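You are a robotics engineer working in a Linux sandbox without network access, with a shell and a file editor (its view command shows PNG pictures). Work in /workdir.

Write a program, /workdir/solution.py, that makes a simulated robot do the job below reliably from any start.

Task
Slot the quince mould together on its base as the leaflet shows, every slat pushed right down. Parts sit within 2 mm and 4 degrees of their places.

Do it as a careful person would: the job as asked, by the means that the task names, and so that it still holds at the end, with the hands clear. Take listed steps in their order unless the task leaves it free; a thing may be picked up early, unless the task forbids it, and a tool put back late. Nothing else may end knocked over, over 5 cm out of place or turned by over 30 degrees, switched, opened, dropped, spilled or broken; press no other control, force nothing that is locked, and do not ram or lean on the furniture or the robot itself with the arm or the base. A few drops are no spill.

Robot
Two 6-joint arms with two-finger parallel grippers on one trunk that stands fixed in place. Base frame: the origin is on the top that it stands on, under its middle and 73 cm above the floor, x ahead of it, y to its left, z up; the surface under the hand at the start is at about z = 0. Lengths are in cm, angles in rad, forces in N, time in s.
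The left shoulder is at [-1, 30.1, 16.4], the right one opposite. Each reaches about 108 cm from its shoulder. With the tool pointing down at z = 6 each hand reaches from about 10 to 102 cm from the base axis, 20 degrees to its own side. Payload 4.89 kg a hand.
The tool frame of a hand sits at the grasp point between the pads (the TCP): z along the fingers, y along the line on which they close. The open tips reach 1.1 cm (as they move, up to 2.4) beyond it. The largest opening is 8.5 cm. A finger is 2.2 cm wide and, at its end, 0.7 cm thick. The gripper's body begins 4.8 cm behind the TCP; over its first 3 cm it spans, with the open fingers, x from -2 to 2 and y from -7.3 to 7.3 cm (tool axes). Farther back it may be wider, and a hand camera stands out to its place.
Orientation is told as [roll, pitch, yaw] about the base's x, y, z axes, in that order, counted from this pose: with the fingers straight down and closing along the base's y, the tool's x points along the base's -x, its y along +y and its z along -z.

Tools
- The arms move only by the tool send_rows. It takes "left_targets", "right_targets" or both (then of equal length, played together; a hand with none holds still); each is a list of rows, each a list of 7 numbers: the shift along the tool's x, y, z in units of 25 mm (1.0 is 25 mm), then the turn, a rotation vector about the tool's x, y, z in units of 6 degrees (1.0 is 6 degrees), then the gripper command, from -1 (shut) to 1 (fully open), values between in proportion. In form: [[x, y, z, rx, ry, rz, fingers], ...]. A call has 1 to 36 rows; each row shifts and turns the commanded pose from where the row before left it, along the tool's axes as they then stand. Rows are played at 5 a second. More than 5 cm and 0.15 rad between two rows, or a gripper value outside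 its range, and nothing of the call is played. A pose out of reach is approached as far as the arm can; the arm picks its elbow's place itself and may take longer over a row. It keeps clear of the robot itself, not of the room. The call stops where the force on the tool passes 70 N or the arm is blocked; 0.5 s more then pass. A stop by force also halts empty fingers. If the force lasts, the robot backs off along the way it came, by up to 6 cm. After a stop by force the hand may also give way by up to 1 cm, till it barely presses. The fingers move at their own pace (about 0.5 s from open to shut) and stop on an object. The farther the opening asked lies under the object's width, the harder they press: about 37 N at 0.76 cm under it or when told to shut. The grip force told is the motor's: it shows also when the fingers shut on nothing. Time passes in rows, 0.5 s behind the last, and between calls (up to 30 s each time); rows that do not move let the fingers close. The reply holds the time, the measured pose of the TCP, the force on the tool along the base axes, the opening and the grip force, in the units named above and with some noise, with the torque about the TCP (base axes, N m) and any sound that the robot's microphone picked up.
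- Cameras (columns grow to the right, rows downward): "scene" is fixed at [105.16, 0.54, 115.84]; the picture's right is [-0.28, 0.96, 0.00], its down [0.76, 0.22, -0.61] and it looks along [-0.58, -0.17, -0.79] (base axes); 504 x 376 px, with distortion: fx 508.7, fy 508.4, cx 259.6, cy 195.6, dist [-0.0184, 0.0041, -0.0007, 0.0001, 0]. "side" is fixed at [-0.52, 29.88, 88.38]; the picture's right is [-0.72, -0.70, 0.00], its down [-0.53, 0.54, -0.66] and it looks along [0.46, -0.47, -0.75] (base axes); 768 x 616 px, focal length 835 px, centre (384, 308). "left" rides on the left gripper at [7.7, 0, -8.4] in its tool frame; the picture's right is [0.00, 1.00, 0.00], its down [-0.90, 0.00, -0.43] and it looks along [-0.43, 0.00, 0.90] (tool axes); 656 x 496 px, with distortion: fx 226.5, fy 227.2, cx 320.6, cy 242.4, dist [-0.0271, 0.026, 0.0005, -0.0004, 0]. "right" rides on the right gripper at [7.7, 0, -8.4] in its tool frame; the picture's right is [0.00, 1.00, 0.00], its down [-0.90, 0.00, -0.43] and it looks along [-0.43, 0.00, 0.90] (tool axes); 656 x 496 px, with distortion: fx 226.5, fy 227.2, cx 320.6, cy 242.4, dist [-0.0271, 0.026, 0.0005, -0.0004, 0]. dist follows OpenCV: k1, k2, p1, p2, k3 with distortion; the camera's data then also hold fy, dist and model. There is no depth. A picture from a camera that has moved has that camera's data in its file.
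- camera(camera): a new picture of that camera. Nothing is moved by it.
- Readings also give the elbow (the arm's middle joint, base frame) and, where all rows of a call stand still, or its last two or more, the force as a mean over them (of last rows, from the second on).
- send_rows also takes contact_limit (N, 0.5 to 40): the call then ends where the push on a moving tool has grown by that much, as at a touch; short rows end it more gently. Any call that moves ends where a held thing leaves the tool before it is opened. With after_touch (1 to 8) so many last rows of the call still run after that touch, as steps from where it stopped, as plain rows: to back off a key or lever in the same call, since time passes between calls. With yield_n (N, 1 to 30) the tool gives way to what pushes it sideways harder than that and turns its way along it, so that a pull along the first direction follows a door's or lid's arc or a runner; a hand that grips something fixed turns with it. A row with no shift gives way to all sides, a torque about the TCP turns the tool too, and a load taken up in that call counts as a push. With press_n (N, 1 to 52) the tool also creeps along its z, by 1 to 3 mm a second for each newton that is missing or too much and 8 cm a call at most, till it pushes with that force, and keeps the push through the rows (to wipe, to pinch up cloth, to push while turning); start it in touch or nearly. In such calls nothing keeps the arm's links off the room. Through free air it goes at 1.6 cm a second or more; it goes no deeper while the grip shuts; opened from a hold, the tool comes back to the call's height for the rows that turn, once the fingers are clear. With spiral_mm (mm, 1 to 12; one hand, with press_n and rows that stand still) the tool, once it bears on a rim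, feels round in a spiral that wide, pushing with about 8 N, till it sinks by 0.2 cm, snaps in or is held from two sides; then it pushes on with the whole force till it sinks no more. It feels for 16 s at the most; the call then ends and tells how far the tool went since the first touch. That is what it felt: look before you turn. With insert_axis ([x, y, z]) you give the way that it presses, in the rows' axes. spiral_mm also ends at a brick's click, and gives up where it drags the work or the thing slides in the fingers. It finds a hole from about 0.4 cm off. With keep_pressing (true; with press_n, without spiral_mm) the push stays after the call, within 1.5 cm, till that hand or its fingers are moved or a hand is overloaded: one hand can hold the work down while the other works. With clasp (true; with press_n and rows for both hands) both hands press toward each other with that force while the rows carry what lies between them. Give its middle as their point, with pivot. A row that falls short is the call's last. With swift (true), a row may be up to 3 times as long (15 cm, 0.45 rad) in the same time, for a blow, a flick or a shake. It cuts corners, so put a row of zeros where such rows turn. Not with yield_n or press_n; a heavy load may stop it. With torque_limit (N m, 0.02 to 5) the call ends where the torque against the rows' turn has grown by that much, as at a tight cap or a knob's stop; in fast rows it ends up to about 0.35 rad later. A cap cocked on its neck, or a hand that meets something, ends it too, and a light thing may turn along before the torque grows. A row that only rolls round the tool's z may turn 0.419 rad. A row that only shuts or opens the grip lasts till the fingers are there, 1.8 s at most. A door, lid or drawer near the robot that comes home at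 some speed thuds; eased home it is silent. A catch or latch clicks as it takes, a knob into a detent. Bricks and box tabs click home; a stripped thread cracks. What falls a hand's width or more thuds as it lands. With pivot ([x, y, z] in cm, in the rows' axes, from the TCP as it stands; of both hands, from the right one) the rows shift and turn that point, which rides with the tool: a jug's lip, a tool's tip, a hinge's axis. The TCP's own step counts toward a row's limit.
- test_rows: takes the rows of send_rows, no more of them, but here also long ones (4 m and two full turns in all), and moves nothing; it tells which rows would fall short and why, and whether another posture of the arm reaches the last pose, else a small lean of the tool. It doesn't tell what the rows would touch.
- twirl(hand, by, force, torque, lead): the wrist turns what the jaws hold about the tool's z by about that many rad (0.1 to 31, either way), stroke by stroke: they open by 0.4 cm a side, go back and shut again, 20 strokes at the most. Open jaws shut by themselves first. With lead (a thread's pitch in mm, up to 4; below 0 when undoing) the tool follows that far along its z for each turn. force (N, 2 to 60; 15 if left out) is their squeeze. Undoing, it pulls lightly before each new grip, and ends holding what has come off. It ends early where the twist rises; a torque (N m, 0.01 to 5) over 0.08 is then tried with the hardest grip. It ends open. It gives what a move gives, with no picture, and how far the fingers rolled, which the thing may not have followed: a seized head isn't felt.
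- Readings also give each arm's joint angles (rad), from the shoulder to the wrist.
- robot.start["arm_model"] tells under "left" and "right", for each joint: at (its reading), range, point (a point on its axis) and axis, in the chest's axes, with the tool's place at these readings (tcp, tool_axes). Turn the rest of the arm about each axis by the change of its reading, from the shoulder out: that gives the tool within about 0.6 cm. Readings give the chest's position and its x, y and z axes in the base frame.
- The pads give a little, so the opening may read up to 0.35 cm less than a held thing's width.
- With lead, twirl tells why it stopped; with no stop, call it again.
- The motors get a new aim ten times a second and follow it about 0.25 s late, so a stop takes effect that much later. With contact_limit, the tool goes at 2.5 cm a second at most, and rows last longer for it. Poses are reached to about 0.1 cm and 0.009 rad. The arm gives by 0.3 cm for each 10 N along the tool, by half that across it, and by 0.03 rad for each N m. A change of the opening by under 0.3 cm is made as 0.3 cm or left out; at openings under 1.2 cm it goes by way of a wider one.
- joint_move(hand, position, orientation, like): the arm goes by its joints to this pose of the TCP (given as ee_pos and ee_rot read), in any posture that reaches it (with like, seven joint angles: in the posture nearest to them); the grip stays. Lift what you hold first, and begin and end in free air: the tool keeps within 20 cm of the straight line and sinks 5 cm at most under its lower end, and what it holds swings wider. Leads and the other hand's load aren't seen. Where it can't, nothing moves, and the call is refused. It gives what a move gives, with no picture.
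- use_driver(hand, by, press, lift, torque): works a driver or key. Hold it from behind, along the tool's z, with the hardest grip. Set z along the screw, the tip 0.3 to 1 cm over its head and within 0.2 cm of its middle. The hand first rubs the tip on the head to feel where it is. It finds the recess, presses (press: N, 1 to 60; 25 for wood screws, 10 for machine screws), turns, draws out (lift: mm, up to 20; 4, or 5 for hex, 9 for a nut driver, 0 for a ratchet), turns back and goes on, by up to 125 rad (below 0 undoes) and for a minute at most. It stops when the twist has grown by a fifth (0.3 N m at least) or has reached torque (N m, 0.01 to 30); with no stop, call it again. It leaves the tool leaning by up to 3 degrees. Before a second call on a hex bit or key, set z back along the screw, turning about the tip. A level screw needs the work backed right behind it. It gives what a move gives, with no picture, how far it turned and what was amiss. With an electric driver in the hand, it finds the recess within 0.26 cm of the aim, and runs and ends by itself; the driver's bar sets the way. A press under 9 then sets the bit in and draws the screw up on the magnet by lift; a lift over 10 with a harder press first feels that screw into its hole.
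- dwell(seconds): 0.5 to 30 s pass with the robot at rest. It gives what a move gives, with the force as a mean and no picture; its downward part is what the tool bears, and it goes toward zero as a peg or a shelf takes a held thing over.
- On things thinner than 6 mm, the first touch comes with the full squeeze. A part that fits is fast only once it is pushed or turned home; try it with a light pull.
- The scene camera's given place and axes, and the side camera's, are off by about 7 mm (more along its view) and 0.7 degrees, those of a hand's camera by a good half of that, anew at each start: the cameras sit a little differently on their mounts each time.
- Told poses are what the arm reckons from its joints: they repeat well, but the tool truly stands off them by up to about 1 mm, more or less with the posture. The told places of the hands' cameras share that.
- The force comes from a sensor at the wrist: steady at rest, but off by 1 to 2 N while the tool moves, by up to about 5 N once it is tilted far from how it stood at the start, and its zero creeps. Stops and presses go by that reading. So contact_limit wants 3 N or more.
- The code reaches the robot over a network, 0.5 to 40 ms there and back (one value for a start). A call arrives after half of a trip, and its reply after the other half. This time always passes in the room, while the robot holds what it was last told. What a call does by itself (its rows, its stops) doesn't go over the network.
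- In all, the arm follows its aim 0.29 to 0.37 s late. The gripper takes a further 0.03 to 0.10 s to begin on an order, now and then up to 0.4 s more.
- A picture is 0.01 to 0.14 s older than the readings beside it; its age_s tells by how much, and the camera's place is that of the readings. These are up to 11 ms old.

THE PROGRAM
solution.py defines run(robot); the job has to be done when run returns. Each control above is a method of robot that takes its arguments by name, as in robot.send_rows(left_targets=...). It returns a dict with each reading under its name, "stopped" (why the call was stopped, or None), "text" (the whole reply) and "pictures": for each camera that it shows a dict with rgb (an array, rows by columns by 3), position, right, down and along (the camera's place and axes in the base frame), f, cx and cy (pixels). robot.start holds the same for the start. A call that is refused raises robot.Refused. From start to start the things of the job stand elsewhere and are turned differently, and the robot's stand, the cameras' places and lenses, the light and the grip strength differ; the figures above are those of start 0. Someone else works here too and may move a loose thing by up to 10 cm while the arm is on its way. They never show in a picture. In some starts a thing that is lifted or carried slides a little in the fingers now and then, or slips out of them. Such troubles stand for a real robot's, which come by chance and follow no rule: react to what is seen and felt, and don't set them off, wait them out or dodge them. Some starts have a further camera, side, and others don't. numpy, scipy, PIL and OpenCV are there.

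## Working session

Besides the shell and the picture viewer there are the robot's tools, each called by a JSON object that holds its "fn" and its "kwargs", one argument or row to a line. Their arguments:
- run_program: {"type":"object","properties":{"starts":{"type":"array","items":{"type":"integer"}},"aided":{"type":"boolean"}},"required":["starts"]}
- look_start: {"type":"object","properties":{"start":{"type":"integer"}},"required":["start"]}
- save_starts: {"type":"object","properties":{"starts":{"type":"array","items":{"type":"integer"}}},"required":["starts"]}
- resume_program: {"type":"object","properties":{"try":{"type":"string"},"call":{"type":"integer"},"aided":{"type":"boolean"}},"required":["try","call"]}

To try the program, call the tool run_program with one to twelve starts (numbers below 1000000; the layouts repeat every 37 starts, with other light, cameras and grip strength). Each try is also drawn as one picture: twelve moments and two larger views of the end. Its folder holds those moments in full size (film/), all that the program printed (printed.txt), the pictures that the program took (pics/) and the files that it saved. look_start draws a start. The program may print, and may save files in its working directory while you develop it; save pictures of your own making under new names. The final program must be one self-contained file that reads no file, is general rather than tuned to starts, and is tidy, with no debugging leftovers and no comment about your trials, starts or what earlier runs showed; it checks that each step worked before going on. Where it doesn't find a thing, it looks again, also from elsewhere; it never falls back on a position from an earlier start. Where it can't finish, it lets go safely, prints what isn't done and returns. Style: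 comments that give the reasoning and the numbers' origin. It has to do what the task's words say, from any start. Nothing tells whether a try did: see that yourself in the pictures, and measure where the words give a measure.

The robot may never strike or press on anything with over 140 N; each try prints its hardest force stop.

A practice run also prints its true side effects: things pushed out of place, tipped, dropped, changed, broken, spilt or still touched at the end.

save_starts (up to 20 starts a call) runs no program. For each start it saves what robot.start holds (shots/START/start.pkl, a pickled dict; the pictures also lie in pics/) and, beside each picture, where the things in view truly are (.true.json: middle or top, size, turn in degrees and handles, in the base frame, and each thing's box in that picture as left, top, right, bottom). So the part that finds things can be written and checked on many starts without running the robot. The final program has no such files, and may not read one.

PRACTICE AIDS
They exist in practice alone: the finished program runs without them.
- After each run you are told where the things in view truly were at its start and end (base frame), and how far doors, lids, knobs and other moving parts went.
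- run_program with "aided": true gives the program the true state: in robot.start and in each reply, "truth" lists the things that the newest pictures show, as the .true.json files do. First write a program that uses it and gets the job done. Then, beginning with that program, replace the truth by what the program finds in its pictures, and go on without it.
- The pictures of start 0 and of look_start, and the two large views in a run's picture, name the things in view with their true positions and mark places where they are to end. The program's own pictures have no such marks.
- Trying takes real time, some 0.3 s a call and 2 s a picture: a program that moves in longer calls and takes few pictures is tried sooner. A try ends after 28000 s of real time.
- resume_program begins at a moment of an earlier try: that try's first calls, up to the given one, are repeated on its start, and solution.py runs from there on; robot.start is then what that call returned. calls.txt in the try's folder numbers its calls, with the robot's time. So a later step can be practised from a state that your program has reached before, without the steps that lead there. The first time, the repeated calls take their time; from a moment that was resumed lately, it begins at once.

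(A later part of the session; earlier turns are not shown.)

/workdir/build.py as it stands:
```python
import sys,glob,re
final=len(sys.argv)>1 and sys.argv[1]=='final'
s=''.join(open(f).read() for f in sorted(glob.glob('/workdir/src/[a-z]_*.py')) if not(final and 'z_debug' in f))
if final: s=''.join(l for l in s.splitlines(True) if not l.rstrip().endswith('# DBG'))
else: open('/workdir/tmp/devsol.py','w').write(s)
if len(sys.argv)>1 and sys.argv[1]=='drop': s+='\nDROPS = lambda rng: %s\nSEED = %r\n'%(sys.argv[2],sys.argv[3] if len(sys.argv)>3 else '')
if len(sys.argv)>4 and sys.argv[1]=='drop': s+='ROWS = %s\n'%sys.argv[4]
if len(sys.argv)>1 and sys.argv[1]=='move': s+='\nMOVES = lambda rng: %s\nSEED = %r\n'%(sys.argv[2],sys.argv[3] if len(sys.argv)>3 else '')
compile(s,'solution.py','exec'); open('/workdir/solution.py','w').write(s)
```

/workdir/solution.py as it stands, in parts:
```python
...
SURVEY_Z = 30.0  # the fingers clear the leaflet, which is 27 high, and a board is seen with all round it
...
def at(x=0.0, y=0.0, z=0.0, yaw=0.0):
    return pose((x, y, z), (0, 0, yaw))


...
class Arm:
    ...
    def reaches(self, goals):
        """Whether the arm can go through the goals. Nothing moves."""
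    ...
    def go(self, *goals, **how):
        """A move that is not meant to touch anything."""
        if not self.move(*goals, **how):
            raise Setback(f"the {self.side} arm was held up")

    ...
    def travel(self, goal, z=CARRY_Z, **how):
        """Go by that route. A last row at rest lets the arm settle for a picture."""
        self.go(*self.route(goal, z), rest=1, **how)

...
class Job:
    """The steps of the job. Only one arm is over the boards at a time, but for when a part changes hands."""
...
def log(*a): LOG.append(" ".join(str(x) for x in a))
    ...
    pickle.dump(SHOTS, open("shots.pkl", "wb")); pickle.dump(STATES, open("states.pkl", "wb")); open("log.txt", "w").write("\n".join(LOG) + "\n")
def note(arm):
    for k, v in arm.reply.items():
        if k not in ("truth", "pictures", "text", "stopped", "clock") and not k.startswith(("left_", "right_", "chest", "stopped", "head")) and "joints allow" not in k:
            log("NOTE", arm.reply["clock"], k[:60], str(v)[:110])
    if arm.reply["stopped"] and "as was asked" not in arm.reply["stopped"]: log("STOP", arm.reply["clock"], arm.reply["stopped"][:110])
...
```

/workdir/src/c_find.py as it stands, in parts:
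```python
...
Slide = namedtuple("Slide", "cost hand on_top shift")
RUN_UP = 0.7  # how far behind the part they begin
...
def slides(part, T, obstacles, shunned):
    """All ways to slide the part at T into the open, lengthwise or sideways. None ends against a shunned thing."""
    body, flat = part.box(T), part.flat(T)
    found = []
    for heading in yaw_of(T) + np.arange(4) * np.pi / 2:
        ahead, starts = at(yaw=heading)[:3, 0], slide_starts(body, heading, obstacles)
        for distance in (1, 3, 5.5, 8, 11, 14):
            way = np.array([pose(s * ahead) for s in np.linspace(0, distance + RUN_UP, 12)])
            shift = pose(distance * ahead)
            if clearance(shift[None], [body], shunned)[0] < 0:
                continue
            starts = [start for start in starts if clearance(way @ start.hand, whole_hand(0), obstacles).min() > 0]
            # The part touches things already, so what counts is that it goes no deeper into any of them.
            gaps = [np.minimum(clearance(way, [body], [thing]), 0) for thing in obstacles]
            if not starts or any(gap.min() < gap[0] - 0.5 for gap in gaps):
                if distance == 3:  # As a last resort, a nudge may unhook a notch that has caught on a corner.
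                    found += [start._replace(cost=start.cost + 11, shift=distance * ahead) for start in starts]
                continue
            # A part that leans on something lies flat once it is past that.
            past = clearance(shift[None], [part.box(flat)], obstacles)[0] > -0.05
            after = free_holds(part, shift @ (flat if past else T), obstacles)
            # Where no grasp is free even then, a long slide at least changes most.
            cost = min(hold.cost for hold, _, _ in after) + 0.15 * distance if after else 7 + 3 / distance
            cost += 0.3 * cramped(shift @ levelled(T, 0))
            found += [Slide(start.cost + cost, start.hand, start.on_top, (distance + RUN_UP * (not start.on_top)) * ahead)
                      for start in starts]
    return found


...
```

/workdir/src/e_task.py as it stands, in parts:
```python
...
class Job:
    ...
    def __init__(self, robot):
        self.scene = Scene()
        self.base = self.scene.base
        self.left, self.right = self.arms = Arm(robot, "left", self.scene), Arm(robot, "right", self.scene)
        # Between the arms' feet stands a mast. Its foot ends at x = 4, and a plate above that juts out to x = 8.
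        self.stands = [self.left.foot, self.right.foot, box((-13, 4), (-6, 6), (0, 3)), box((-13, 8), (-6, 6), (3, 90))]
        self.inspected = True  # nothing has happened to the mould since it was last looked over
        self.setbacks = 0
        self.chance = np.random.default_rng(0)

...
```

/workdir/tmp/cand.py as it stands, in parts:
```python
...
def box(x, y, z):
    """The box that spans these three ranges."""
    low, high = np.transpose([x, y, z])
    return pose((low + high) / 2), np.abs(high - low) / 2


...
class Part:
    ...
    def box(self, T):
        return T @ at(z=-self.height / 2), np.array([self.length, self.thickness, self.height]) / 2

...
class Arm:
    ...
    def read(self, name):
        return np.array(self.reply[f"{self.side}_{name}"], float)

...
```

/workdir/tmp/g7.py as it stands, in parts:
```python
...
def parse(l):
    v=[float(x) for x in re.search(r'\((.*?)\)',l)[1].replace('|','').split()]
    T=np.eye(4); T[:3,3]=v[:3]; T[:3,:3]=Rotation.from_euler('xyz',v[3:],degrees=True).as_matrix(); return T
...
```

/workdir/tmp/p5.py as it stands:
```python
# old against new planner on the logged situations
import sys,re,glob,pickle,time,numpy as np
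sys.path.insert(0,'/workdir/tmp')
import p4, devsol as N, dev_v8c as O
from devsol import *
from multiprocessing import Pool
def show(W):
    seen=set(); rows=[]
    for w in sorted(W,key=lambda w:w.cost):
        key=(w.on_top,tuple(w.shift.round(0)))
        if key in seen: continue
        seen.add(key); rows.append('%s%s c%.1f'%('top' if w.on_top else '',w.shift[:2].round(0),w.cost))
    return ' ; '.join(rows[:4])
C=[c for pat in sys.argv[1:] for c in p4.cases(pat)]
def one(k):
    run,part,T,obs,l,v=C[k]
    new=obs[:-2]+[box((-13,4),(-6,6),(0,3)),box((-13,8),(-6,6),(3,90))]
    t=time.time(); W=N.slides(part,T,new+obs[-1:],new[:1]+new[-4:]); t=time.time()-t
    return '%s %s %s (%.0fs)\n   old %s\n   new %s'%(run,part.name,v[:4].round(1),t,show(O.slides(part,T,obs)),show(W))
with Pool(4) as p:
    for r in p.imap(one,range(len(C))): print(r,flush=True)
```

```bash
cd /workdir && python3 - <<'E'
p='src/c_find.py'; s=open(p).read()
s=s.replace("for distance in (1, 3, 5.5, 8, 11, 14):","for distance in (0.8, 3, 5.5, 8, 11, 14):")
old='''            found += [Slide(start.cost + cost, start.hand, start.on_top, (distance + RUN_UP * (not start.on_top)) * ahead)
                      for start in starts]
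'''
new='''            found += [Slide(own + cost, hand, on_top, (distance + RUN_UP * (not on_top)) * ahead)
                      for own, hand, on_top, _ in starts]
'''
assert old in s; s=s.replace(old,new)
open(p,'w').write(s)
p='src/e_task.py'; s=open(p).read()
old='''        self.stands = [self.left.foot, self.right.foot, box((-13, 4), (-6, 6), (0, 3)), box((-13, 8), (-6, 6), (3, 90))]
'''
new='''        mast = [box((-13, 4), (-6, 6), (0, 3)), box((-13, 8), (-6, 6), (3, 90))]
        self.stands = [self.left.foot, self.right.foot, *mast]
'''
assert old in s; s=s.replace(old,new)
open(p,'w').write(s)
E
sh tmp/mk.sh; awk 'length>120{print FILENAME": "FNR}' tmp/cand.py; sed -i 's/Pool(4)/Pool(2)/' tmp/p5.py
timeout 100 python3 tmp/p5.py '049_start84' 2>&1 | head -15; timeout 450 python3 tmp/p5.py '046_start[189][0489]*' '048_start10*' '048_start9[07]' '049_start9*' '049_start7*' 2>&1 | head -150
```

```text
049_start84 first side rail [ 20.7   5.4   0.5 -90. ] (3s)
   old top[4. 0.] c10.2 ; [-3. -0.] c11.0 ; top[-3. -0.] c13.8
   new [-4. -0.] c8.0 ; top[3. 0.] c10.5 ; [-1. -0.] c10.8 ; top[-3. -0.] c10.8
049_start84 first side rail [ 24.5   5.5   0.5 -90. ] (3s)
   old top[-4. -0.] c10.2 ; top[3. 0.] c13.5
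   new top[-5. -0.] c10.0 ; top[-8. -0.] c10.2 ; top[-3. -0.] c10.5 ; top[-1. -0.] c13.3
049_start84 first side rail [ 20.8   5.4   0.5 -90. ] (3s)
   old top[4. 0.] c10.2 ; [-3. -0.] c11.0 ; top[-3. -0.] c13.8
   new [-4. -0.] c8.0 ; top[3. 0.] c10.5 ; [-1. -0.] c10.8 ; top[-3. -0.] c10.8
049_start84 first side rail [18.4  5.3  0.5 90. ] (4s)
   old [-12.  -0.] c6.9 ; [-15.  -0.] c6.9 ; [-9. -0.] c7.2 ; [-6. -0.] c7.5
   new top[ 0. -1.] c5.0 ; top[5. 0.] c10.0 ; top[3. 0.] c10.5 ; [-1. -0.] c10.8
049_start84 first side rail [ 15.2   5.2   0.5 -90. ] (3s)
   old [-9. -0.] c7.2 ; [-12.  -0.] c7.2 ; [-6. -0.] c7.5 ; [-15.  -0.] c7.5
   new top[8. 0.] c10.2 ; top[5. 0.] c10.4 ; top[3. 0.] c10.8 ; top[1. 0.] c13.6
046_start103 first end slat [ 31.8 -21.7   4.8   0.2] (7s)
   old top[-4.  0.] c8.1 ; top[ 4. -0.] c8.1 ; top[-6.  0.] c8.4 ; top[-0. -6.] c8.4
   new top[-1.  0.] c7.7 ; top[-3.  0.] c8.1 ; top[ 3. -0.] c8.1 ; top[-5.  0.] c8.4
046_start105 first thin slat [ 35.5 -24.7   2.6 -72.8] (7s)
   old [-12.   1.] c5.8 ; [-9.  1.] c7.7 ; [-6.  1.] c7.7 ; [-4.  0.] c7.9
   new [-12.   1.] c5.8 ; [-6.  1.] c7.8 ; [-9.  1.] c7.9 ; [-15.   1.] c7.9
046_start105 first thin slat [  28.4  -24.3    1.4 -123.7] (5s)
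   old [-14.   3.] c7.3 ; [-11.   3.] c7.4 ; [-8.  2.] c7.4 ; [-6.  1.] c7.7
   new [-8.  2.] c7.6 ; [-11.   3.] c7.8 ; [-6.  1.] c7.8 ; [-14.   3.] c7.9
046_start105 first thin slat [ 25.6 -23.7   1.2 121.8] (6s)
   old [-14.   3.] c5.7 ; [-11.   3.] c7.8 ; [-8.  2.] c7.9 ; [-6.  1.] c7.9
   new [-14.   3.] c5.7 ; top[-14.   3.] c8.0 ; [-6.  1.] c8.0 ; [-8.  2.] c8.1
046_start105 first thin slat [  23.7  -23.3    0.9 -114. ] (5s)
   old [-11.   3.] c5.1 ; [-14.   3.] c5.8 ; top[-11.   3.] c7.3 ; top[-14.   3.] c8.0
   new [-11.   3.] c5.1 ; [-14.   3.] c5.8 ; top[-11.   3.] c7.3 ; top[-14.   3.] c8.0
046_start108 second thin slat [ 32.6 -24.9   1.8  44.2] (8s)
   old [-12.   1.] c2.9 ; [-15.   1.] c3.6 ; [-9.  1.] c4.3 ; [-6.  0.] c4.5
   new [-12.   1.] c2.9 ; [-15.   1.] c3.6 ; [-9.  1.] c4.3 ; [-6.  0.] c4.5
046_start84 middle rail [22.3 16.8  2.1 90. ] (8s)
   old [-9. -1.] c2.1 ; [-6. -1.] c2.6 ; [-12.  -1.] c2.8 ; [-15.  -2.] c3.3
   new [-9. -1.] c2.1 ; [-6. -1.] c2.6 ; [-12.  -1.] c2.8 ; [-15.  -2.] c3.3
046_start84 second thin slat [  23.6  -25.8    1.8 -141.6] (5s)
   old [-12.   0.] c9.1 ; [-4.  0.] c9.6 ; [-6.  0.] c9.9 ; [-9.  0.] c10.2
   new [-12.   0.] c9.1 ; [-4.  0.] c9.9 ; [-6.  0.] c10.0 ; [-15.   0.] c10.3
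046_start84 second thin slat [ 20.8 -25.9   1.8 140.5] (6s)
   old [-9.  0.] c9.0 ; [-12.   0.] c10.2 ; [-15.   0.] c10.4 ; [-4.  0.] c10.6
   new [-9.  0.] c9.0 ; [-12.   0.] c10.2 ; [-15.   0.] c10.4 ; [-4.  0.] c10.9
046_start99 second thin slat [ 32.7 -30.7   2.1  90. ] (8s)
   old [ 6. -0.] c2.8 ; [-9.  1.] c4.4 ; [-15.   1.] c5.4 ; [-6.  0.] c5.6
   new [ 6. -0.] c2.8 ; [-9.  1.] c4.4 ; [-15.   1.] c5.4 ; [-6.  0.] c5.6
046_start99 first end slat [  36.6  -23.8    1.8 -103.6] (5s)
   old top[-4. -1.] c10.3 ; [3. 1.] c11.2 ; [-1.  3.] c11.2 ; top[3. 1.] c13.6
   new top[-3. -1.] c10.6 ; [1. 0.] c11.0 ; [-1.  3.] c11.2 ; top[1. 0.] c13.3
046_start99 first end slat [ 33.7 -24.6   1.8 105.5] (5s)
   old [-4. -1.] c8.1 ; [4. 1.] c8.5 ; top[-4. -1.] c10.3 ; top[4. 1.] c10.3
   new [-4. -1.] c8.4 ; [4. 1.] c8.8 ; top[ 0. -1.] c10.3 ; top[-3. -1.] c10.6
046_start99 first end slat [  30.7  -24.6    1.7 -109.2] (7s)
   old [-4. -1.] c1.6 ; [-6. -1.] c1.9 ; top[-4. -1.] c3.8 ; top[-6. -1.] c4.2
   new [-4. -1.] c1.6 ; [-6. -1.] c1.9 ; top[-3. -1.] c3.8 ; top[-5. -1.] c4.2
048_start105 first thin slat [ 32.8 -24.5   2.2  50.3] (7s)
   old [-15.   1.] c7.6 ; [-12.   1.] c7.6 ; [-9.  0.] c7.8 ; [-4.  0.] c8.0
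   new [-15.   1.] c7.6 ; [-9.  0.] c7.9 ; [-12.   1.] c8.0 ; [-6.  0.] c8.1
048_start105 first thin slat [ 23.3 -25.    1.3 -66.6] (5s)
   old [-9. -0.] c4.7 ; [-12.  -0.] c6.7 ; [-6. -0.] c7.0 ; top[-9. -0.] c7.0
   new [-9. -0.] c4.7 ; [-12.  -0.] c6.7 ; [-6. -0.] c7.0 ; top[-8. -0.] c7.0
048_start105 first thin slat [ 23.  -25.    1.  -70.3] (5s)
   old [-6. -0.] c4.5 ; [-9. -0.] c5.4 ; [-4. -0.] c5.8 ; top[-6. -0.] c6.3
   new [-1. -0.] c3.8 ; [-6. -0.] c4.5 ; [-9. -0.] c5.4 ; top[-1. -0.] c5.7
048_start90 first thin slat [ 28.1 -25.1   1.7  43.4] (7s)
   old [-6. -1.] c4.9 ; [-12.  -2.] c5.0 ; [-15.  -2.] c6.1 ; [-9. -1.] c7.3
   new [-6. -1.] c4.9 ; [-12.  -2.] c5.0 ; [-15.  -2.] c6.1 ; [-9. -1.] c7.3
048_start90 first end slat [ 29.7 -26.    1.5  59. ] (6s)
   old [-4. -0.] c7.9 ; [-6. -0.] c8.3 ; [-9. -1.] c8.7 ; [-12.  -1.] c9.2
   new [-4. -0.] c8.2 ; [-6. -0.] c8.4 ; [-9. -1.] c8.9 ; [-12.  -1.] c9.6
048_start90 first end slat [ 26.6 -26.3   1.5  57.5] (8s)
   old [-4. -0.] c8.9 ; [-6. -0.] c9.3 ; [-9. -0.] c9.6 ; top[6. 0.] c10.0
   new [-4. -0.] c9.2 ; [-6. -0.] c9.3 ; [-9. -0.] c9.8 ; top[5. 0.] c10.1
048_start90 first end slat [ 23.6 -26.5   1.5  57.4] (9s)
   old [-12.  -0.] c8.2 ; [-4. -0.] c9.5 ; top[9. 0.] c9.7 ; [-15.  -0.] c9.9
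   new [-12.  -0.] c8.2 ; [-4. -0.] c9.8 ; [-15.  -0.] c9.9 ; top[8. 0.] c9.9
048_start90 first end slat [ 14.1 -26.7   1.5  57.1] (11s)
   old [-4. -0.] c7.9 ; [-15.  -0.] c9.0 ; top[15.  0.] c9.1 ; top[-4. -0.] c9.5
   new [-4. -0.] c7.9 ; [-1. -0.] c8.7 ; [-15.  -0.] c9.0 ; top[-3. -0.] c9.5
048_start97 middle rail [32.2 14.9  2.1 90. ] (6s)
   old [-9.  0.] c2.0 ; [-6.  0.] c2.2 ; [-12.   0.] c2.4 ; [-15.   0.] c2.9
   new [-9.  0.] c2.0 ; [-6.  0.] c2.2 ; [-12.   0.] c2.4 ; [-15.   0.] c2.9
048_start97 first side rail [ 33.8 -49.3   0.5  90. ] (9s)
   old [-4. -0.] c2.3 ; [-6. -0.] c2.7 ; top[ 0. -4.] c3.8 ; top[ 0. -6.] c4.2
   new [-4. -0.] c2.3 ; [-6. -0.] c2.7 ; top[ 0. -3.] c3.8 ; top[ 0. -5.] c4.2
048_start97 second thin slat [ 34.  -40.7   2.1 -90. ] (9s)
   old [9. 1.] c2.2 ; [6. 1.] c2.4 ; [15.  2.] c3.1 ; [12.  1.] c3.2
   new [9. 1.] c2.2 ; [6. 1.] c2.4 ; [15.  2.] c3.1 ; [12.  1.] c3.2
049_start90 second thin slat [ 28.2 -25.7   1.8  58.7] (5s)
   old [-4. -0.] c7.9 ; [-9. -0.] c8.2 ; [4. 0.] c9.6 ; top[4. 0.] c10.2
   new [-4. -0.] c8.2 ; [-9. -0.] c8.4 ; [4. 0.] c9.9 ; top[3. 0.] c10.5
049_start90 second thin slat [ 25.2 -25.9   1.6  43.6] (9s)
   old [-4. -0.] c4.3 ; [-12.  -1.] c4.4 ; [-6. -0.] c4.9 ; top[-12.  -1.] c6.9
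   new [-4. -0.] c4.3 ; [-12.  -1.] c4.4 ; [-6. -0.] c4.9 ; top[-11.  -1.] c6.9
049_start92 second side rail [28.1  5.4  0.5 90. ] (3s)
   old top[-4. -0.] c3.8 ; top[-6. -1.] c4.2 ; top[-9. -1.] c5.6 ; [3. 0.] c11.3
   new top[-3. -0.] c3.8 ; top[-5. -1.] c4.2 ; top[-8. -1.] c5.6 ; top[-11.  -1.] c6.3
049_start79 second thin slat [ 34.8 -25.5   2.   59.7] (7s)
   old [-12.   1.] c3.5 ; [-6.  0.] c4.3 ; top[-12.   1.] c5.8 ; [-9.  1.] c6.0
   new [-12.   1.] c3.5 ; [-6.  0.] c4.3 ; top[-11.   1.] c5.8 ; [-9.  1.] c6.0
049_start79 second thin slat [ 25.4 -25.    1.2  61.5] (6s)
   old [-4.  0.] c3.4 ; [-9.  1.] c3.8 ; top[-4.  0.] c5.6 ; [-6.  0.] c5.7
   new [-4.  0.] c3.4 ; [-9.  1.] c3.8 ; top[-3.  0.] c5.6 ; [-6.  0.] c5.7
```

```bash
cd /workdir && python3 build.py drop "{rng.choice([0,1,2]), rng.choice([3,4]), rng.choice([5,6])}" "c" "(4,11)" && tail -3 solution.py
```

```text
DROPS = lambda rng: {rng.choice([0,1,2]), rng.choice([3,4]), rng.choice([5,6])}
SEED = 'c'
ROWS = (4,11)
```

{"fn": "run_program", "kwargs": {
  "starts": [84,47,82,108,99,77]
}}

```text
start 84: the program ran to its end; ended at 734 s after 447 calls; force stops 0; side effects: none; picture: runs/050_start84/film.png
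truly, at the start (base frame, cm): mould base middle [22.9, -11.6, 1.3], turned -91.0 degrees; side rail middle [22.6, 21.2, 3.4], turned 0.0 degrees; middle rail middle [22.6, 16.4, 3.4], turned 0.0 degrees; side rail middle [22.6, 11.6, 3.4], turned 0.0 degrees; end slat middle [24.0, -29.8, 3.1], turned 0.0 degrees; thin slat middle [24.0, -34.6, 3.1], turned 0.0 degrees; thin slat middle [24.0, -39.4, 3.1], turned 0.0 degrees; end slat middle [24.0, -44.2, 3.1], turned 0.0 degrees; mould leaflet middle [46.1, -13.7, 13.3], turned -91.0 degrees; rail holder middle [22.6, 16.4, 0.9], turned -90.0 degrees; spinner lid middle [95.0, 3.2, 15.7], turned to -0.0 degrees (shut 0.0, open 100.0)
truly, at the end (base frame, cm): mould base middle [22.9, -11.6, 1.3], turned -91.0 degrees; side rail middle [28.5, -11.7, 4.5], turned 89.0 degrees; middle rail middle [22.9, -11.7, 4.5], turned 89.0 degrees; side rail middle [17.3, -11.6, 4.5], turned 89.0 degrees; end slat middle [23.0, -2.4, 4.9], turned -1.0 degrees; thin slat middle [22.9, -8.6, 4.9], turned -1.0 degrees; thin slat middle [22.8, -14.7, 4.9], turned -1.0 degrees; end slat middle [22.7, -21.0, 4.9], turned -1.0 degrees; slat holder middle [24.0, -36.8, 0.9], turned -90.0 degrees; mould leaflet middle [46.1, -13.7, 13.3], turned -91.0 degrees
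truly, parts that move: spinner lid turns from 0 (shut) to 100 (open) degrees: -0 at the start, -0 to -0 on the way, -0 at the end

start 47: the program ran to its end; ended at 1131 s after 831 calls; force stops 0; side effects: none; picture: runs/050_start47/film.png
truly, at the start (base frame, cm): mould base middle [22.9, -11.6, 1.3], turned -91.0 degrees; side rail middle [22.6, 21.2, 3.4], turned 0.0 degrees; middle rail middle [22.6, 16.4, 3.4], turned 0.0 degrees; side rail middle [22.6, 11.6, 3.4], turned 0.0 degrees; end slat middle [24.0, -29.8, 3.1], turned 0.0 degrees; thin slat middle [24.0, -34.6, 3.1], turned 0.0 degrees; thin slat middle [24.0, -39.4, 3.1], turned 0.0 degrees; end slat middle [24.0, -44.2, 3.1], turned 0.0 degrees; mould leaflet middle [46.1, -13.7, 13.3], turned -91.0 degrees; spinner lid middle [95.0, 3.2, 15.7], turned to -0.0 degrees (shut 0.0, open 100.0)
truly, at the end (base frame, cm): mould base middle [22.9, -11.4, 1.3], turned -91.0 degrees; side rail middle [28.5, -11.5, 4.5], turned 89.0 degrees; middle rail middle [22.9, -11.4, 4.5], turned 89.0 degrees; side rail middle [17.3, -11.3, 4.5], turned 89.0 degrees; end slat middle [23.1, -2.1, 4.9], turned -1.0 degrees; thin slat middle [22.9, -8.3, 4.9], turned 179.0 degrees; thin slat middle [22.8, -14.6, 4.9], turned -1.0 degrees; end slat middle [10.2, -26.2, 1.6], turned -1.0 degrees; slat holder middle [24.0, -37.0, 0.9], turned -90.0 degrees; mould leaflet middle [46.1, -13.7, 13.3], turned -91.0 degrees
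truly, parts that move: spinner lid turns from 0 (shut) to 100 (open) degrees: -0 at the start, -0 to -0 on the way, -0 at the end
Not done: the second end slat lies where no hand can get at it. Not in place: second end slat.

start 82: the program ran to its end; ended at 859 s after 462 calls; force stops 0; side effects: none; picture: runs/050_start82/film.png
truly, at the start (base frame, cm): mould base middle [24.2, -9.1, 1.3], turned -127.0 degrees; side rail middle [27.3, 21.1, 3.4], turned 1.0 degrees; middle rail middle [27.3, 16.3, 3.4], turned 1.0 degrees; side rail middle [27.4, 11.5, 3.4], turned 1.0 degrees; end slat middle [27.6, -29.1, 3.1], turned -2.0 degrees; thin slat middle [27.5, -33.9, 3.1], turned -2.0 degrees; thin slat middle [27.3, -38.7, 3.1], turned -2.0 degrees; end slat middle [27.2, -43.5, 3.1], turned -2.0 degrees; mould leaflet middle [51.4, -9.9, 13.3], turned -91.0 degrees; slat holder middle [27.4, -36.3, 0.9], turned -92.0 degrees; rail holder middle [27.3, 16.3, 0.9], turned -89.0 degrees
truly, at the end (base frame, cm): mould base middle [24.3, -9.1, 1.3], turned -127.0 degrees; side rail middle [19.8, -5.7, 4.5], turned 53.0 degrees; middle rail middle [24.2, -9.2, 4.5], turned 52.0 degrees; side rail middle [28.7, -12.6, 4.5], turned 52.0 degrees; end slat middle [18.6, -16.5, 4.9], turned -38.0 degrees; thin slat middle [22.3, -11.6, 4.9], turned -37.0 degrees; thin slat middle [26.1, -6.7, 4.9], turned -37.0 degrees; end slat middle [29.9, -1.8, 4.9], turned -38.0 degrees; slat holder middle [27.4, -36.5, 0.9], turned -92.0 degrees

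start 108: the program ran to its end; ended at 591 s after 344 calls; force stops 0; side effects: none; picture: runs/050_start108/film.png
truly, at the start (base frame, cm): mould base middle [34.9, -10.8, 1.3], turned -94.0 degrees; side rail middle [32.6, 21.2, 3.4], turned 0.0 degrees; middle rail middle [32.6, 16.4, 3.4], turned 0.0 degrees; side rail middle [32.6, 11.6, 3.4], turned 0.0 degrees; end slat middle [32.6, -29.2, 3.1], turned -5.0 degrees; thin slat middle [32.1, -34.0, 3.1], turned -5.0 degrees; thin slat middle [31.7, -38.8, 3.1], turned -5.0 degrees; end slat middle [31.2, -43.6, 3.1], turned -5.0 degrees; mould leaflet middle [56.6, -5.2, 13.3], turned -90.0 degrees; rail holder middle [32.6, 16.4, 0.9], turned -90.0 degrees
truly, at the end (base frame, cm): mould base middle [34.9, -10.9, 1.3], turned -94.0 degrees; side rail middle [29.3, -10.6, 4.5], turned 86.0 degrees; middle rail middle [34.9, -10.9, 4.5], turned 86.0 degrees; side rail middle [40.5, -11.3, 4.5], turned 86.0 degrees; end slat middle [34.3, -20.2, 4.9], turned -3.0 degrees; thin slat middle [34.7, -14.0, 4.9], turned -3.0 degrees; thin slat middle [35.1, -7.9, 4.9], turned -4.0 degrees; end slat middle [35.4, -1.7, 4.9], turned 177.0 degrees; slat holder middle [31.9, -36.5, 0.9], turned -95.0 degrees

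start 99: the program ran to its end; ended at 821 s after 495 calls; force stops 0; side effects: none; picture: runs/050_start99/film.png
truly, at the start (base frame, cm): mould base middle [31.1, -8.3, 1.3], turned 105.0 degrees; side rail middle [32.6, 21.2, 3.4], turned 0.0 degrees; middle rail middle [32.6, 16.4, 3.4], turned 0.0 degrees; side rail middle [32.6, 11.6, 3.4], turned 0.0 degrees; end slat middle [33.1, -27.8, 3.1], turned -4.0 degrees; thin slat middle [32.8, -32.6, 3.1], turned -4.0 degrees; thin slat middle [32.5, -37.4, 3.1], turned -4.0 degrees; end slat middle [32.2, -42.2, 3.1], turned -4.0 degrees; mould leaflet middle [55.5, -10.0, 13.3], turned -90.0 degrees; rail holder middle [32.6, 16.4, 0.9], turned -90.0 degrees; slat holder middle [32.6, -35.0, 0.9], turned -94.0 degrees
truly, at the end (base frame, cm): mould base middle [31.1, -8.3, 1.3], turned 105.0 degrees; side rail middle [36.5, -6.8, 4.5], turned -75.0 degrees; middle rail middle [31.1, -8.2, 4.5], turned -75.0 degrees; side rail middle [25.7, -9.7, 4.5], turned -75.0 degrees; end slat middle [28.7, 0.8, 4.9], turned -165.0 degrees; thin slat middle [30.3, -5.2, 4.9], turned 15.0 degrees; thin slat middle [32.0, -11.3, 4.9], turned 15.0 degrees; end slat middle [33.6, -17.2, 4.9], turned 15.0 degrees; slat holder middle [32.6, -35.0, 0.9], turned -94.0 degrees

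start 77: the program ran to its end; ended at 1101 s after 574 calls; force stops 0; side effects: none; picture: runs/050_start77/film.png
truly, at the start (base frame, cm): mould base middle [33.7, -8.5, 1.3], turned 69.0 degrees; side rail middle [37.1, 21.4, 3.4], turned 2.0 degrees; middle rail middle [37.2, 16.6, 3.4], turned 2.0 degrees; side rail middle [37.4, 11.8, 3.4], turned 2.0 degrees; end slat middle [37.1, -28.6, 3.1], turned 3.0 degrees; thin slat middle [37.4, -33.3, 3.1], turned 3.0 degrees; thin slat middle [37.6, -38.1, 3.1], turned 3.0 degrees; end slat middle [37.9, -42.9, 3.1], turned 3.0 degrees; mould leaflet middle [61.4, -8.5, 13.3], turned -89.0 degrees; slat holder middle [37.5, -35.7, 0.9], turned -87.0 degrees; rail holder middle [37.2, 16.6, 0.9], turned -88.0 degrees
truly, at the end (base frame, cm): mould base middle [33.7, -8.6, 1.3], turned 69.0 degrees; side rail middle [28.4, -6.6, 4.5], turned 69.0 degrees; middle rail middle [33.6, -8.6, 4.5], turned 69.0 degrees; side rail middle [38.9, -10.6, 4.5], turned 69.0 degrees; end slat middle [30.3, -17.3, 4.9], turned -21.0 degrees; thin slat middle [32.5, -11.5, 4.9], turned -21.0 degrees; thin slat middle [34.7, -5.8, 4.9], turned -21.0 degrees; end slat middle [37.0, 0.1, 4.9], turned -21.0 degrees; slat holder middle [37.5, -35.7, 0.9], turned -87.0 degrees
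```

```bash
cd /workdir && grep -H leant runs/050_*/log.txt | head -5; cp -r src tmp/src_v8d; python3 build.py final && cp solution.py tmp/final_v8.py && md5sum solution.py && wc -l solution.py && awk 'length>120{print FILENAME": "FNR}' solution.py; grep -nE "DBG|log\(|print\(|open\(|pickle|truth|\.no\b|start [0-9]|trial|earlier" solution.py; python3 -m pyflakes solution.py 2>&1 | head; python3 - <<'E'
import ast,collections,re
src=open('/workdir/solution.py').read(); t=ast.parse(src)
names=collections.Counter(re.findall(r'[A-Za-z_]\w*',re.sub(r'#.*','',src)))
for n in ast.walk(t):
    if isinstance(n,(ast.FunctionDef,ast.ClassDef)) and names[n.name]<2 and not n.name.startswith('__'): print('unused def',n.name)
    if isinstance(n,ast.Name) and isinstance(n.ctx,ast.Store) and names[n.id]<2 and n.id!='_': print('unused name',n.id,n.lineno)
    if isinstance(n,ast.Attribute) and isinstance(n.ctx,ast.Store) and names[n.attr]<2: print('unused attr',n.attr,n.lineno)
for f in ast.walk(t):
    if isinstance(f,ast.FunctionDef):
        st={n.id for n in ast.walk(f) if isinstance(n,ast.Name) and isinstance(n.ctx,ast.Store)}|{a.arg for a in f.args.args}
        ld={n.id for n in ast.walk(f) if isinstance(n,ast.Name) and isinstance(n.ctx,ast.Load)}
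        u=st-ld-{'_','self'}
        if u: print(f.name,u)
E
sed -n '/^def slides/,/^def meetings/p' solution.py; cat tmp/meas.py; cat tmp/seq.py
```

```text
runs/050_start47/log.txt:NOTE 193.9 the right upper arm leant on something, up to 13 N 
runs/050_start82/log.txt:NOTE 755.2 the right upper arm leant on something, up to 5 N 
runs/050_start84/log.txt:NOTE 318.8 the right upper arm leant on something, up to 10 N 
runs/050_start84/log.txt:NOTE 322.2 the right upper arm leant on something, up to 7 N 
runs/050_start84/log.txt:NOTE 323.7 the right upper arm leant on something, up to 9 N 
ec58ef7e070b3c960a0c43150db6e900  solution.py
1840 solution.py
473:        ratio = np.log(smooth[..., 0] / smooth[..., 1])
1840:        print(f"Not done: {trouble}.", f"Not in place: {missing}." if missing else "The mould is unchecked.")
python3.13: No module named pyflakes
scores {'seen'}
def slides(part, T, obstacles, shunned):
    """All ways to slide the part at T into the open, lengthwise or sideways. None ends against a shunned thing."""
    body, flat = part.box(T), part.flat(T)
    found = []
    for heading in yaw_of(T) + np.arange(4) * np.pi / 2:
        ahead, starts = at(yaw=heading)[:3, 0], slide_starts(body, heading, obstacles)
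        for distance in (0.8, 3, 5.5, 8, 11, 14):
            way = np.array([pose(s * ahead) for s in np.linspace(0, distance + RUN_UP, 12)])
            shift = pose(distance * ahead)
            if clearance(shift[None], [body], shunned)[0] < 0:
                continue
            starts = [start for start in starts if clearance(way @ start.hand, whole_hand(0), obstacles).min() > 0]
            # The part touches things already, so what counts is that it goes no deeper into any of them.
            gaps = [np.minimum(clearance(way, [body], [thing]), 0) for thing in obstacles]
            if not starts or any(gap.min() < gap[0] - 0.5 for gap in gaps):
                if distance == 3:  # As a last resort, a nudge may unhook a notch that has caught on a corner.
                    found += [start._replace(cost=start.cost + 11, shift=distance * ahead) for start in starts]
                continue
            # A part that leans on something lies flat once it is past that.
            past = clearance(shift[None], [part.box(flat)], obstacles)[0] > -0.05
            after = free_holds(part, shift @ (flat if past else T), obstacles)
            # Where no grasp is free even then, a long slide at least changes most.
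            cost = min(hold.cost for hold, _, _ in after) + 0.15 * distance if after else 7 + 3 / distance
            cost += 0.3 * cramped(shift @ levelled(T, 0))
            found += [Slide(own + cost, hand, on_top, (distance + RUN_UP * (not on_top)) * ahead)
                      for own, hand, on_top, _ in starts]
    return found


def meetings(part, giver_sign):
# end poses as told after a run: base x y yaw, then x y yaw of three rails and four slats
import sys,numpy as np
worst=[]
for l in sys.stdin:
    if not l.strip(): continue
    n,*v=l.split(); v=np.array(v,float).reshape(8,3); b,P=v[0],v[1:]
    yaw=np.radians(b[2]); best=None
    for d in np.radians(np.linspace(-.5,.5,21)):  # the told yaw is rounded to a degree
        c,s=np.cos(yaw+d),np.sin(yaw+d); q=(P[:,:2]-b[:2])@np.array([[c,-s],[s,c]])
        want=np.array([(0,min((-5.6,0,5.6),key=lambda y:abs(y-p[1]))) for p in q[:3]]+[(min((-9.3,-3.1,3.1,9.3),key=lambda x:abs(x-p[0])),0) for p in q[3:]])
        e=np.linalg.norm(q-want,axis=1)
        if best is None or (e**2).sum()<(best**2).sum(): best=e; distinct=len(set(map(tuple,want)))
    ang=np.abs((P[:,2]-b[2]-np.array([0]*3+[90]*4)+90)%180-90)
    print(n,'places',distinct,'off mm',(best*10).round(1),'max deg',ang.max()); worst.append(best.max())
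print('worst mm',round(max(worst)*10,1))
# compress calls.txt: t=test_rows, s=send_rows, c=camera; list the rounds of search views
import sys,re
for run in sys.argv[1:]:
    L=[l.split() for l in open(f'/workdir/runs/{run}/calls.txt')]
    s=''.join(l[3][0] for l in L)
    print(run,'tests',s.count('t'),'rounds at',[(int(L[m.start()][0]),float(L[m.start()][1])) for m in re.finditer(r'(t+s+c){4,}',s)])
```

```bash
cd /workdir && for s in 47 82 84; do echo == $s; grep -n -B7 -A3 leant runs/050_start$s/log.txt | cut -c1-190; done; echo; grep -c leant runs/*/log.txt | grep -v ":0"
```

```text
== 47
57- spot 22 rail holder (22.58 16.39 1.76 | 0.1 -0.2 0.2) 0.64 2714
58- spot 22 slat holder (24.13 -37.20 1.62 | -0.1 0.1 0.1) 0.76 434
59- spot 22 slat holder (24.13 -37.19 1.62 | -0.1 0.1 0.1) 0.75 432
60-FOUND first side rail [22, 23, 24, 25, 26, 27] (22.07 9.62 4.38 | 0.1 0.0 7.8) 0.122
61-PICK left roll 0 (0.00 0.00 -0.66 | 0.0 0.0 0.0) at (22.07 9.61 6.32 | 0.1 0.0 7.8) 2.8 -0.93
62- spot 29 base (22.86 -11.72 2.58 | 0.2 0.0 -90.7) 0.91 4747
63-SEATED? middle rail [29, 30, 31, 32, 33, 34] [0.013 0.033 0.074] 0.79 786
64:NOTE 193.9 the right upper arm leant on something, up to 13 N 
65- grasp 35 (-0.05 0.03 0.62 | -0.0 0.1 -0.1) 0.14 w 1.0
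66- spot 35 base (22.90 -11.60 2.63 | -0.3 0.0 -90.8) 0.75 486
67- spot 35 base (22.90 -11.60 2.63 | -0.3 0.0 -90.8) 0.75 486
== 82
260-MEET left (25.60 1.22 26.22 | -45.0 0.0 0.0) taker roll 0 (2.40 0.00 -0.46 | 0.0 0.0 0.0) (30.40 -1.27 26.27 | 45.0 0.0 0.0)
261- spot 98 base (24.26 -9.15 2.56 | 0.2 -0.0 52.8) 0.86 1188
262-SEATED? middle rail [98, 99, 100, 101, 102, 103] [0.012 0.001 0.033] 0.62 671
263-SEATED? first side rail [98, 99, 100, 101, 102, 103] [0.001 0.015 0.015] 0.72 811
264-SEATED? second side rail [98, 99, 100, 101, 102, 103] [0.004 0.01  0.004] 0.68 868
265-SEATED? first thin slat [98, 99, 100, 101, 102, 103] [0.054 0.039 0.095] 0.67 460
266-SEATED? second thin slat [98, 99, 100, 101, 102, 103] [0.019 0.007 0.085] 0.71 468
267:NOTE 755.2 the right upper arm leant on something, up to 5 N 
268- grasp 104 (-2.29 0.00 0.50 | -0.0 -0.2 0.0) 0.87 w 0.99
269- spot 104 base (24.18 -9.27 2.56 | 0.1 -0.0 52.4) 1.0 214
270-FEEL first end slat 105 was (-2.29 0.00 0.50 | -0.0 -0.2 0.0) level (-2.29 0.00 0.51 | -0.1 -0.3 0.0) [-0.6  0.2  1.5]
== 84
72-PICK right roll 1 (6.69 -1.86 -2.60 | 90.0 0.0 -17.2) at (11.67 3.74 2.36 | 0.0 -17.2 -172.7) 7.0 2.32
73-MEET right (34.67 -1.91 24.86 | 45.0 0.0 -17.2) taker roll 0 (0.00 0.00 -0.66 | 0.0 0.0 0.0) (28.41 1.31 26.37 | -43.7 12.1 -4.9)
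74- spot 38 base (22.86 -11.73 2.59 | 0.1 -0.0 -91.1) 0.87 4607
75-SEATED? middle rail [38, 39, 40, 41, 42, 43] [0.014 0.99  0.122] 0.84 867
76-SEATED? middle rail [38, 39, 40, 41, 42, 43] [0.014 0.99  0.122] 0.84 867
77-STRAIGHTEN middle rail 0.59 [-1.   0.2  0.8]
78-SEATED? middle rail [45] [0.024 0.004 0.025] 0.76 146
79:NOTE 318.8 the right upper arm leant on something, up to 10 N 
80- grasp 46 (0.12 0.00 0.71 | 0.0 -0.1 -0.1) 0.17 w 0.99
81- spot 46 base (22.82 -11.64 2.58 | -0.3 0.1 -90.9) 0.82 471
82- spot 46 base (22.82 -11.64 2.58 | -0.3 0.1 -90.9) 0.82 471
83-NOTE 320.1 left hand out of reach, approached as far as the arm can row 2 (row 2: the arm would meet the other arm; short by 1.4 cm and 0.0 rad)
84-SETBACK Setback('the left arm was held up')
85:NOTE 322.2 the right upper arm leant on something, up to 7 N 
86:NOTE 323.7 the right upper arm leant on something, up to 9 N 
87- grasp 47 (0.20 -0.01 0.74 | 0.0 -0.1 -0.2) 0.16 w 0.99
88- spot 47 base (22.83 -11.67 2.62 | -0.4 0.1 -90.8) 0.92 487
89-NOTE 325.0 left hand out of reach, approached as far as the arm can row 2 (row 2: the arm would meet the other arm; short by 2.0 cm and 0.0 rad)
90-SETBACK Setback('the left arm was held up')
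91:NOTE 326.9 the right upper arm leant on something, up to 9 N 
92:NOTE 328.4 the right upper arm leant on something, up to 10 N 
93- grasp 48 (0.18 0.03 0.80 | 0.0 0.1 -0.1) 0.35 w 0.99
94- spot 48 base (22.85 -11.64 2.62 | -0.4 0.0 -90.8) 0.97 494
95-NOTE 329.8 left hand out of reach, approached as far as the arm can row 3 (row 3: the arm would meet the other arm; short by 1.9 cm and 0.0 rad)
96-SETBACK Setback('the left arm was held up')
97:NOTE 331.7 the right upper arm leant on something, up to 6 N 
98:NOTE 333.2 the right upper arm leant on something, up to 7 N 
99- grasp 49 (0.21 0.02 0.79 | 0.0 -0.1 0.2) 0.41 w 0.99
100- spot 49 base (22.84 -11.65 2.62 | -0.4 0.1 -90.8) 0.98 495
101-NOTE 334.7 left hand out of reach, approached as far as the arm can row 3 (row 3: the arm would meet the other arm; short by 2.0 cm and 0.0 rad)
102-SETBACK Setback('the left arm was held up')
103:NOTE 338.1 the right upper arm leant on something, up to 6 N 
104- grasp 50 (0.19 0.00 0.79 | 0.0 0.1 0.5) 0.3 w 0.99
105- spot 50 base (22.85 -11.66 2.60 | -0.4 0.0 -90.8) 0.99 492
106-NOTE 339.5 left hand out of reach, approached as far as the arm can row 3 (row 3: the arm would meet the other arm; short by 2.0 cm and 0.0 rad)
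107-SETBACK Setback('the left arm was held up')
108:NOTE 342.9 the right upper arm leant on something, up to 6 N 
109- grasp 51 (0.24 0.00 0.87 | 0.0 -0.0 0.6) 0.28 w 0.99
110- spot 51 base (22.85 -11.66 2.61 | -0.4 0.0 -90.8) 0.99 496
111-NOTE 344.1 left hand out of reach, approached as far as the arm can row 2 (row 2: the arm would meet the other arm; short by 2.4 cm and 0.0 rad)
--
114- spot 52 base (22.83 -11.65 2.62 | -0.4 0.1 -90.8) 0.97 490
115-NOTE 349.0 left hand out of reach, approached as far as the arm can row 2 (row 2: the arm would meet the other arm; short by 2.3 cm and 0.0 rad)
116-SETBACK Setback('the left arm was held up')
117- grasp 53 (0.32 0.00 0.93 | 0.0 0.2 0.8) 0.3 w 0.99
118- spot 53 base (22.83 -11.65 2.63 | -0.3 0.0 -90.8) 0.97 484
119-NOTE 353.8 left hand out of reach, approached as far as the arm can row 2 (row 2: the arm would meet the other arm; short by 2.7 cm and 0.0 rad)
120-SETBACK Setback('the left arm was held up')
121:NOTE 357.4 the right upper arm leant on something, up to 5 N 
122- grasp 54 (0.35 0.00 0.96 | 0.0 0.2 0.8) 0.3 w 0.99
123- spot 54 base (22.84 -11.66 2.61 | -0.3 0.1 -90.8) 0.97 487
124-NOTE 358.7 left hand out of reach, approached as far as the arm can row 2 (row 2: the arm would meet the other arm; short by 3.1 cm and 0.0 rad)
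125-SETBACK Setback('the left arm was held up')
126:NOTE 362.1 the right upper arm leant on something, up to 5 N 
127- grasp 55 (0.36 0.01 0.97 | 0.0 0.2 0.9) 0.27 w 0.99
128- spot 55 base (22.84 -11.64 2.63 | -0.4 0.1 -90.8) 0.99 487
129-NOTE 363.5 left hand out of reach, approached as far as the arm can row 3 (row 3: the arm would meet the other arm; short by 3.1 cm and 0.0 rad)
130-SETBACK Setback('the left arm was held up')
131- grasp 56 (0.40 0.02 0.95 | 0.0 0.1 0.9) 0.28 w 0.99
132- spot 56 base (22.85 -11.64 2.61 | -0.4 0.1 -90.8) 0.99 487
133-NOTE 368.2 left hand out of reach, approached as far as the arm can row 2 (row 2: the arm would meet the other arm; short by 3.0 cm and 0.0 rad)
134-SETBACK Setback('the left arm was held up')
135-  no reach left (17.26 -11.96 6.15 | 0.0 -0.1 88.3) (row 2: the arm would meet the other arm; short by 5.4 cm and 0.0 rad;
136:NOTE 376.4 the right upper arm leant on something, up to 7 N 
137- grasp 57 (0.43 -0.00 0.94 | 0.0 0.2 1.2) 0.26 w 1.05
138- spot 57 base (22.88 -11.63 2.61 | -0.2 0.0 -90.8) 0.99 529
139-FEEL first side rail 58 was (0.43 -0.00 0.94 | 0.0 0.2 1.2) level (0.43 -0.01 0.29 | -0.4 -0.1 1.2) [0.  0.1 1.3]

runs/045_start108/log.txt:1
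runs/046_start92/log.txt:1
runs/050_start47/log.txt:1
runs/050_start82/log.txt:1
runs/050_start84/log.txt:12
```

```bash
cd /workdir && awk '$2>296 && $2<326' runs/050_start84/calls.txt | tr '\n' ';'; echo; awk '$2>180 && $2<200' runs/050_start47/calls.txt | tr '\n' ';'; echo;  awk '$2>742 && $2<760' runs/050_start82/calls.txt | tr '\n' ';'; echo; ls runs/050_start84/film; ls runs/050_start84/pics | grep png | sed -n 44,52p | tr '\n' ' '; cat runs/050_start84/pics/$(ls runs/050_start84/pics | grep json | sed -n 47p)
```

```text
156 299.6 s send_rows;157 299.6 s camera;158 300.5 s send_rows;159 304.0 s send_rows;160 305.7 s send_rows;161 307.1 s send_rows;162 308.8 s send_rows;163 308.9 s camera;164 313.7 s send_rows;165 313.7 s test_rows;166 318.8 s send_rows;167 318.9 s camera;168 320.1 s send_rows;169 322.2 s send_rows;170 322.2 s test_rows;171 323.7 s send_rows;172 323.8 s camera;173 325.0 s send_rows;
112 180.1 s test_rows;113 183.3 s send_rows;114 183.3 s camera;115 188.8 s send_rows;116 188.9 s test_rows;117 193.9 s send_rows;118 193.9 s camera;119 195.5 s send_rows;120 199.4 s send_rows;121 199.4 s camera;
400 743.6 s send_rows;401 743.6 s camera;402 752.0 s send_rows;403 752.1 s test_rows;404 755.2 s send_rows;405 755.2 s camera;406 757.3 s send_rows;
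00_0s.png
01_30s.png
02_58s.png
03_85s.png
04_107s.png
05_166s.png
06_250s.png
07_314s.png
08_390s.png
09_486s.png
10_605s.png
11_734s.png
170_right.png 173_right.png 176_right.png 179_right.png 183_right.png 185_right.png 191_right.png 196_left.png 201_left.png {"position": [28.93, -6.64, 25.42], "right": [0.9857, 0.1686, -0.0039], "down": [0.154, -0.8905, 0.4281], "along": [0.0686, -0.4225, -0.9038], "f": 226.5, "cx": 320.6, "cy": 242.4, "fy": 227.2, "dist": [-0.0271, 0.026, 0.0005, -0.0004, 0], "model": "radial", "age_s": 0.121}
```

View /workdir/runs/050_start84/film.png

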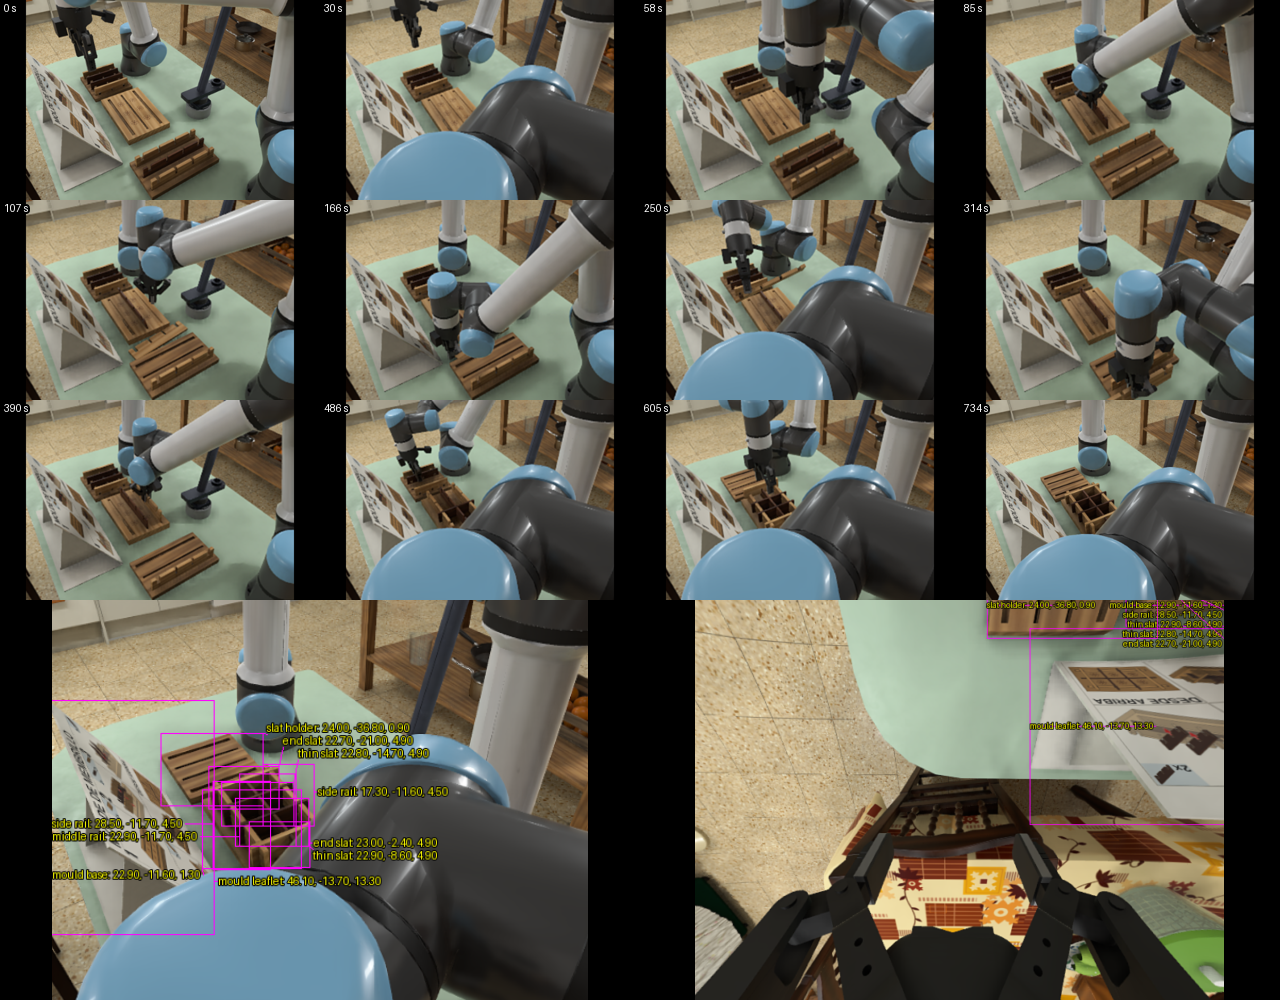

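```bash
cd /workdir && cp tmp/final_v8.py solution.py && cat >> solution.py <<'E'


def run(robot):
    job = Job(robot)
    L, R = job.left, job.right
    for arm in job.arms:
        arm.travel(arm.rest, SURVEY_Z + 8, opening=0)
    m = robot.start["arm_model"]["right"]
    print({k: np.round(m[k], 2).tolist() for k in ("at", "point", "axis", "tcp")})
    L.travel(at(28, 0, 20, 0.8), 30)
    def limit(f, lo, hi):
        if not L.reaches(f(lo)): return None
        for _ in range(6):
            mid = (lo + hi) / 2
            lo, hi = (mid, hi) if L.reaches(f(mid)) else (lo, mid)
        return round(lo, 1)
    for park in ((52, -52, 30), (52, -44, 30), (52, -37, 38), (66, -50, 34), (66, -42, 38), (40, -48, 30), (45, -60, 30), (34, -62, 30)):
        R.go(at(*park), rest=2)
        robot.camera(camera="scene")
        out = []
        for yaw in (1.54, -1.6):
            out.append([limit(lambda x: [at(28, -12, z, yaw), at(x, -12, z, yaw)], 28, 6) for z in (7, 14.5, 21, 28)])
            out.append([limit(lambda y: [at(x, 0, 14.5, yaw), at(x, y, 14.5, yaw)], 0, -40) for x in (17, 23, 30)])
        out.append([limit(lambda y: [at(x, 0, 14.5, 0), at(x, y, 14.5, 0)], 0, -40) for x in (17, 23, 30)])
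        print(park, R.read("joint angles"), R.read("elbow"), out)
E
python3 - <<'E'
import glob,collections
# which layouts were run with the contact notes logged
c=collections.Counter()
for f in glob.glob('/workdir/runs/*/log.txt'):
    if 'NOTE' in open(f).read() or 'def note' in open(f.replace('log.txt','solution.py')).read():
        c[int(f.split('start')[1].split('/')[0])%37]+=1
print(sorted(c.items()), [k for k in range(37) if k not in c])
E
```

```text
[(0, 10), (1, 7), (2, 6), (3, 10), (4, 6), (5, 6), (6, 10), (7, 9), (8, 7), (9, 8), (10, 13), (11, 5), (12, 5), (13, 5), (14, 5), (15, 4), (16, 6), (17, 3), (18, 6), (19, 3), (20, 3), (21, 3), (22, 3), (23, 6), (24, 3), (25, 6), (26, 3), (27, 3), (28, 1), (29, 3), (30, 2), (31, 4), (32, 2), (33, 1), (34, 4), (35, 1), (36, 4)] []
```

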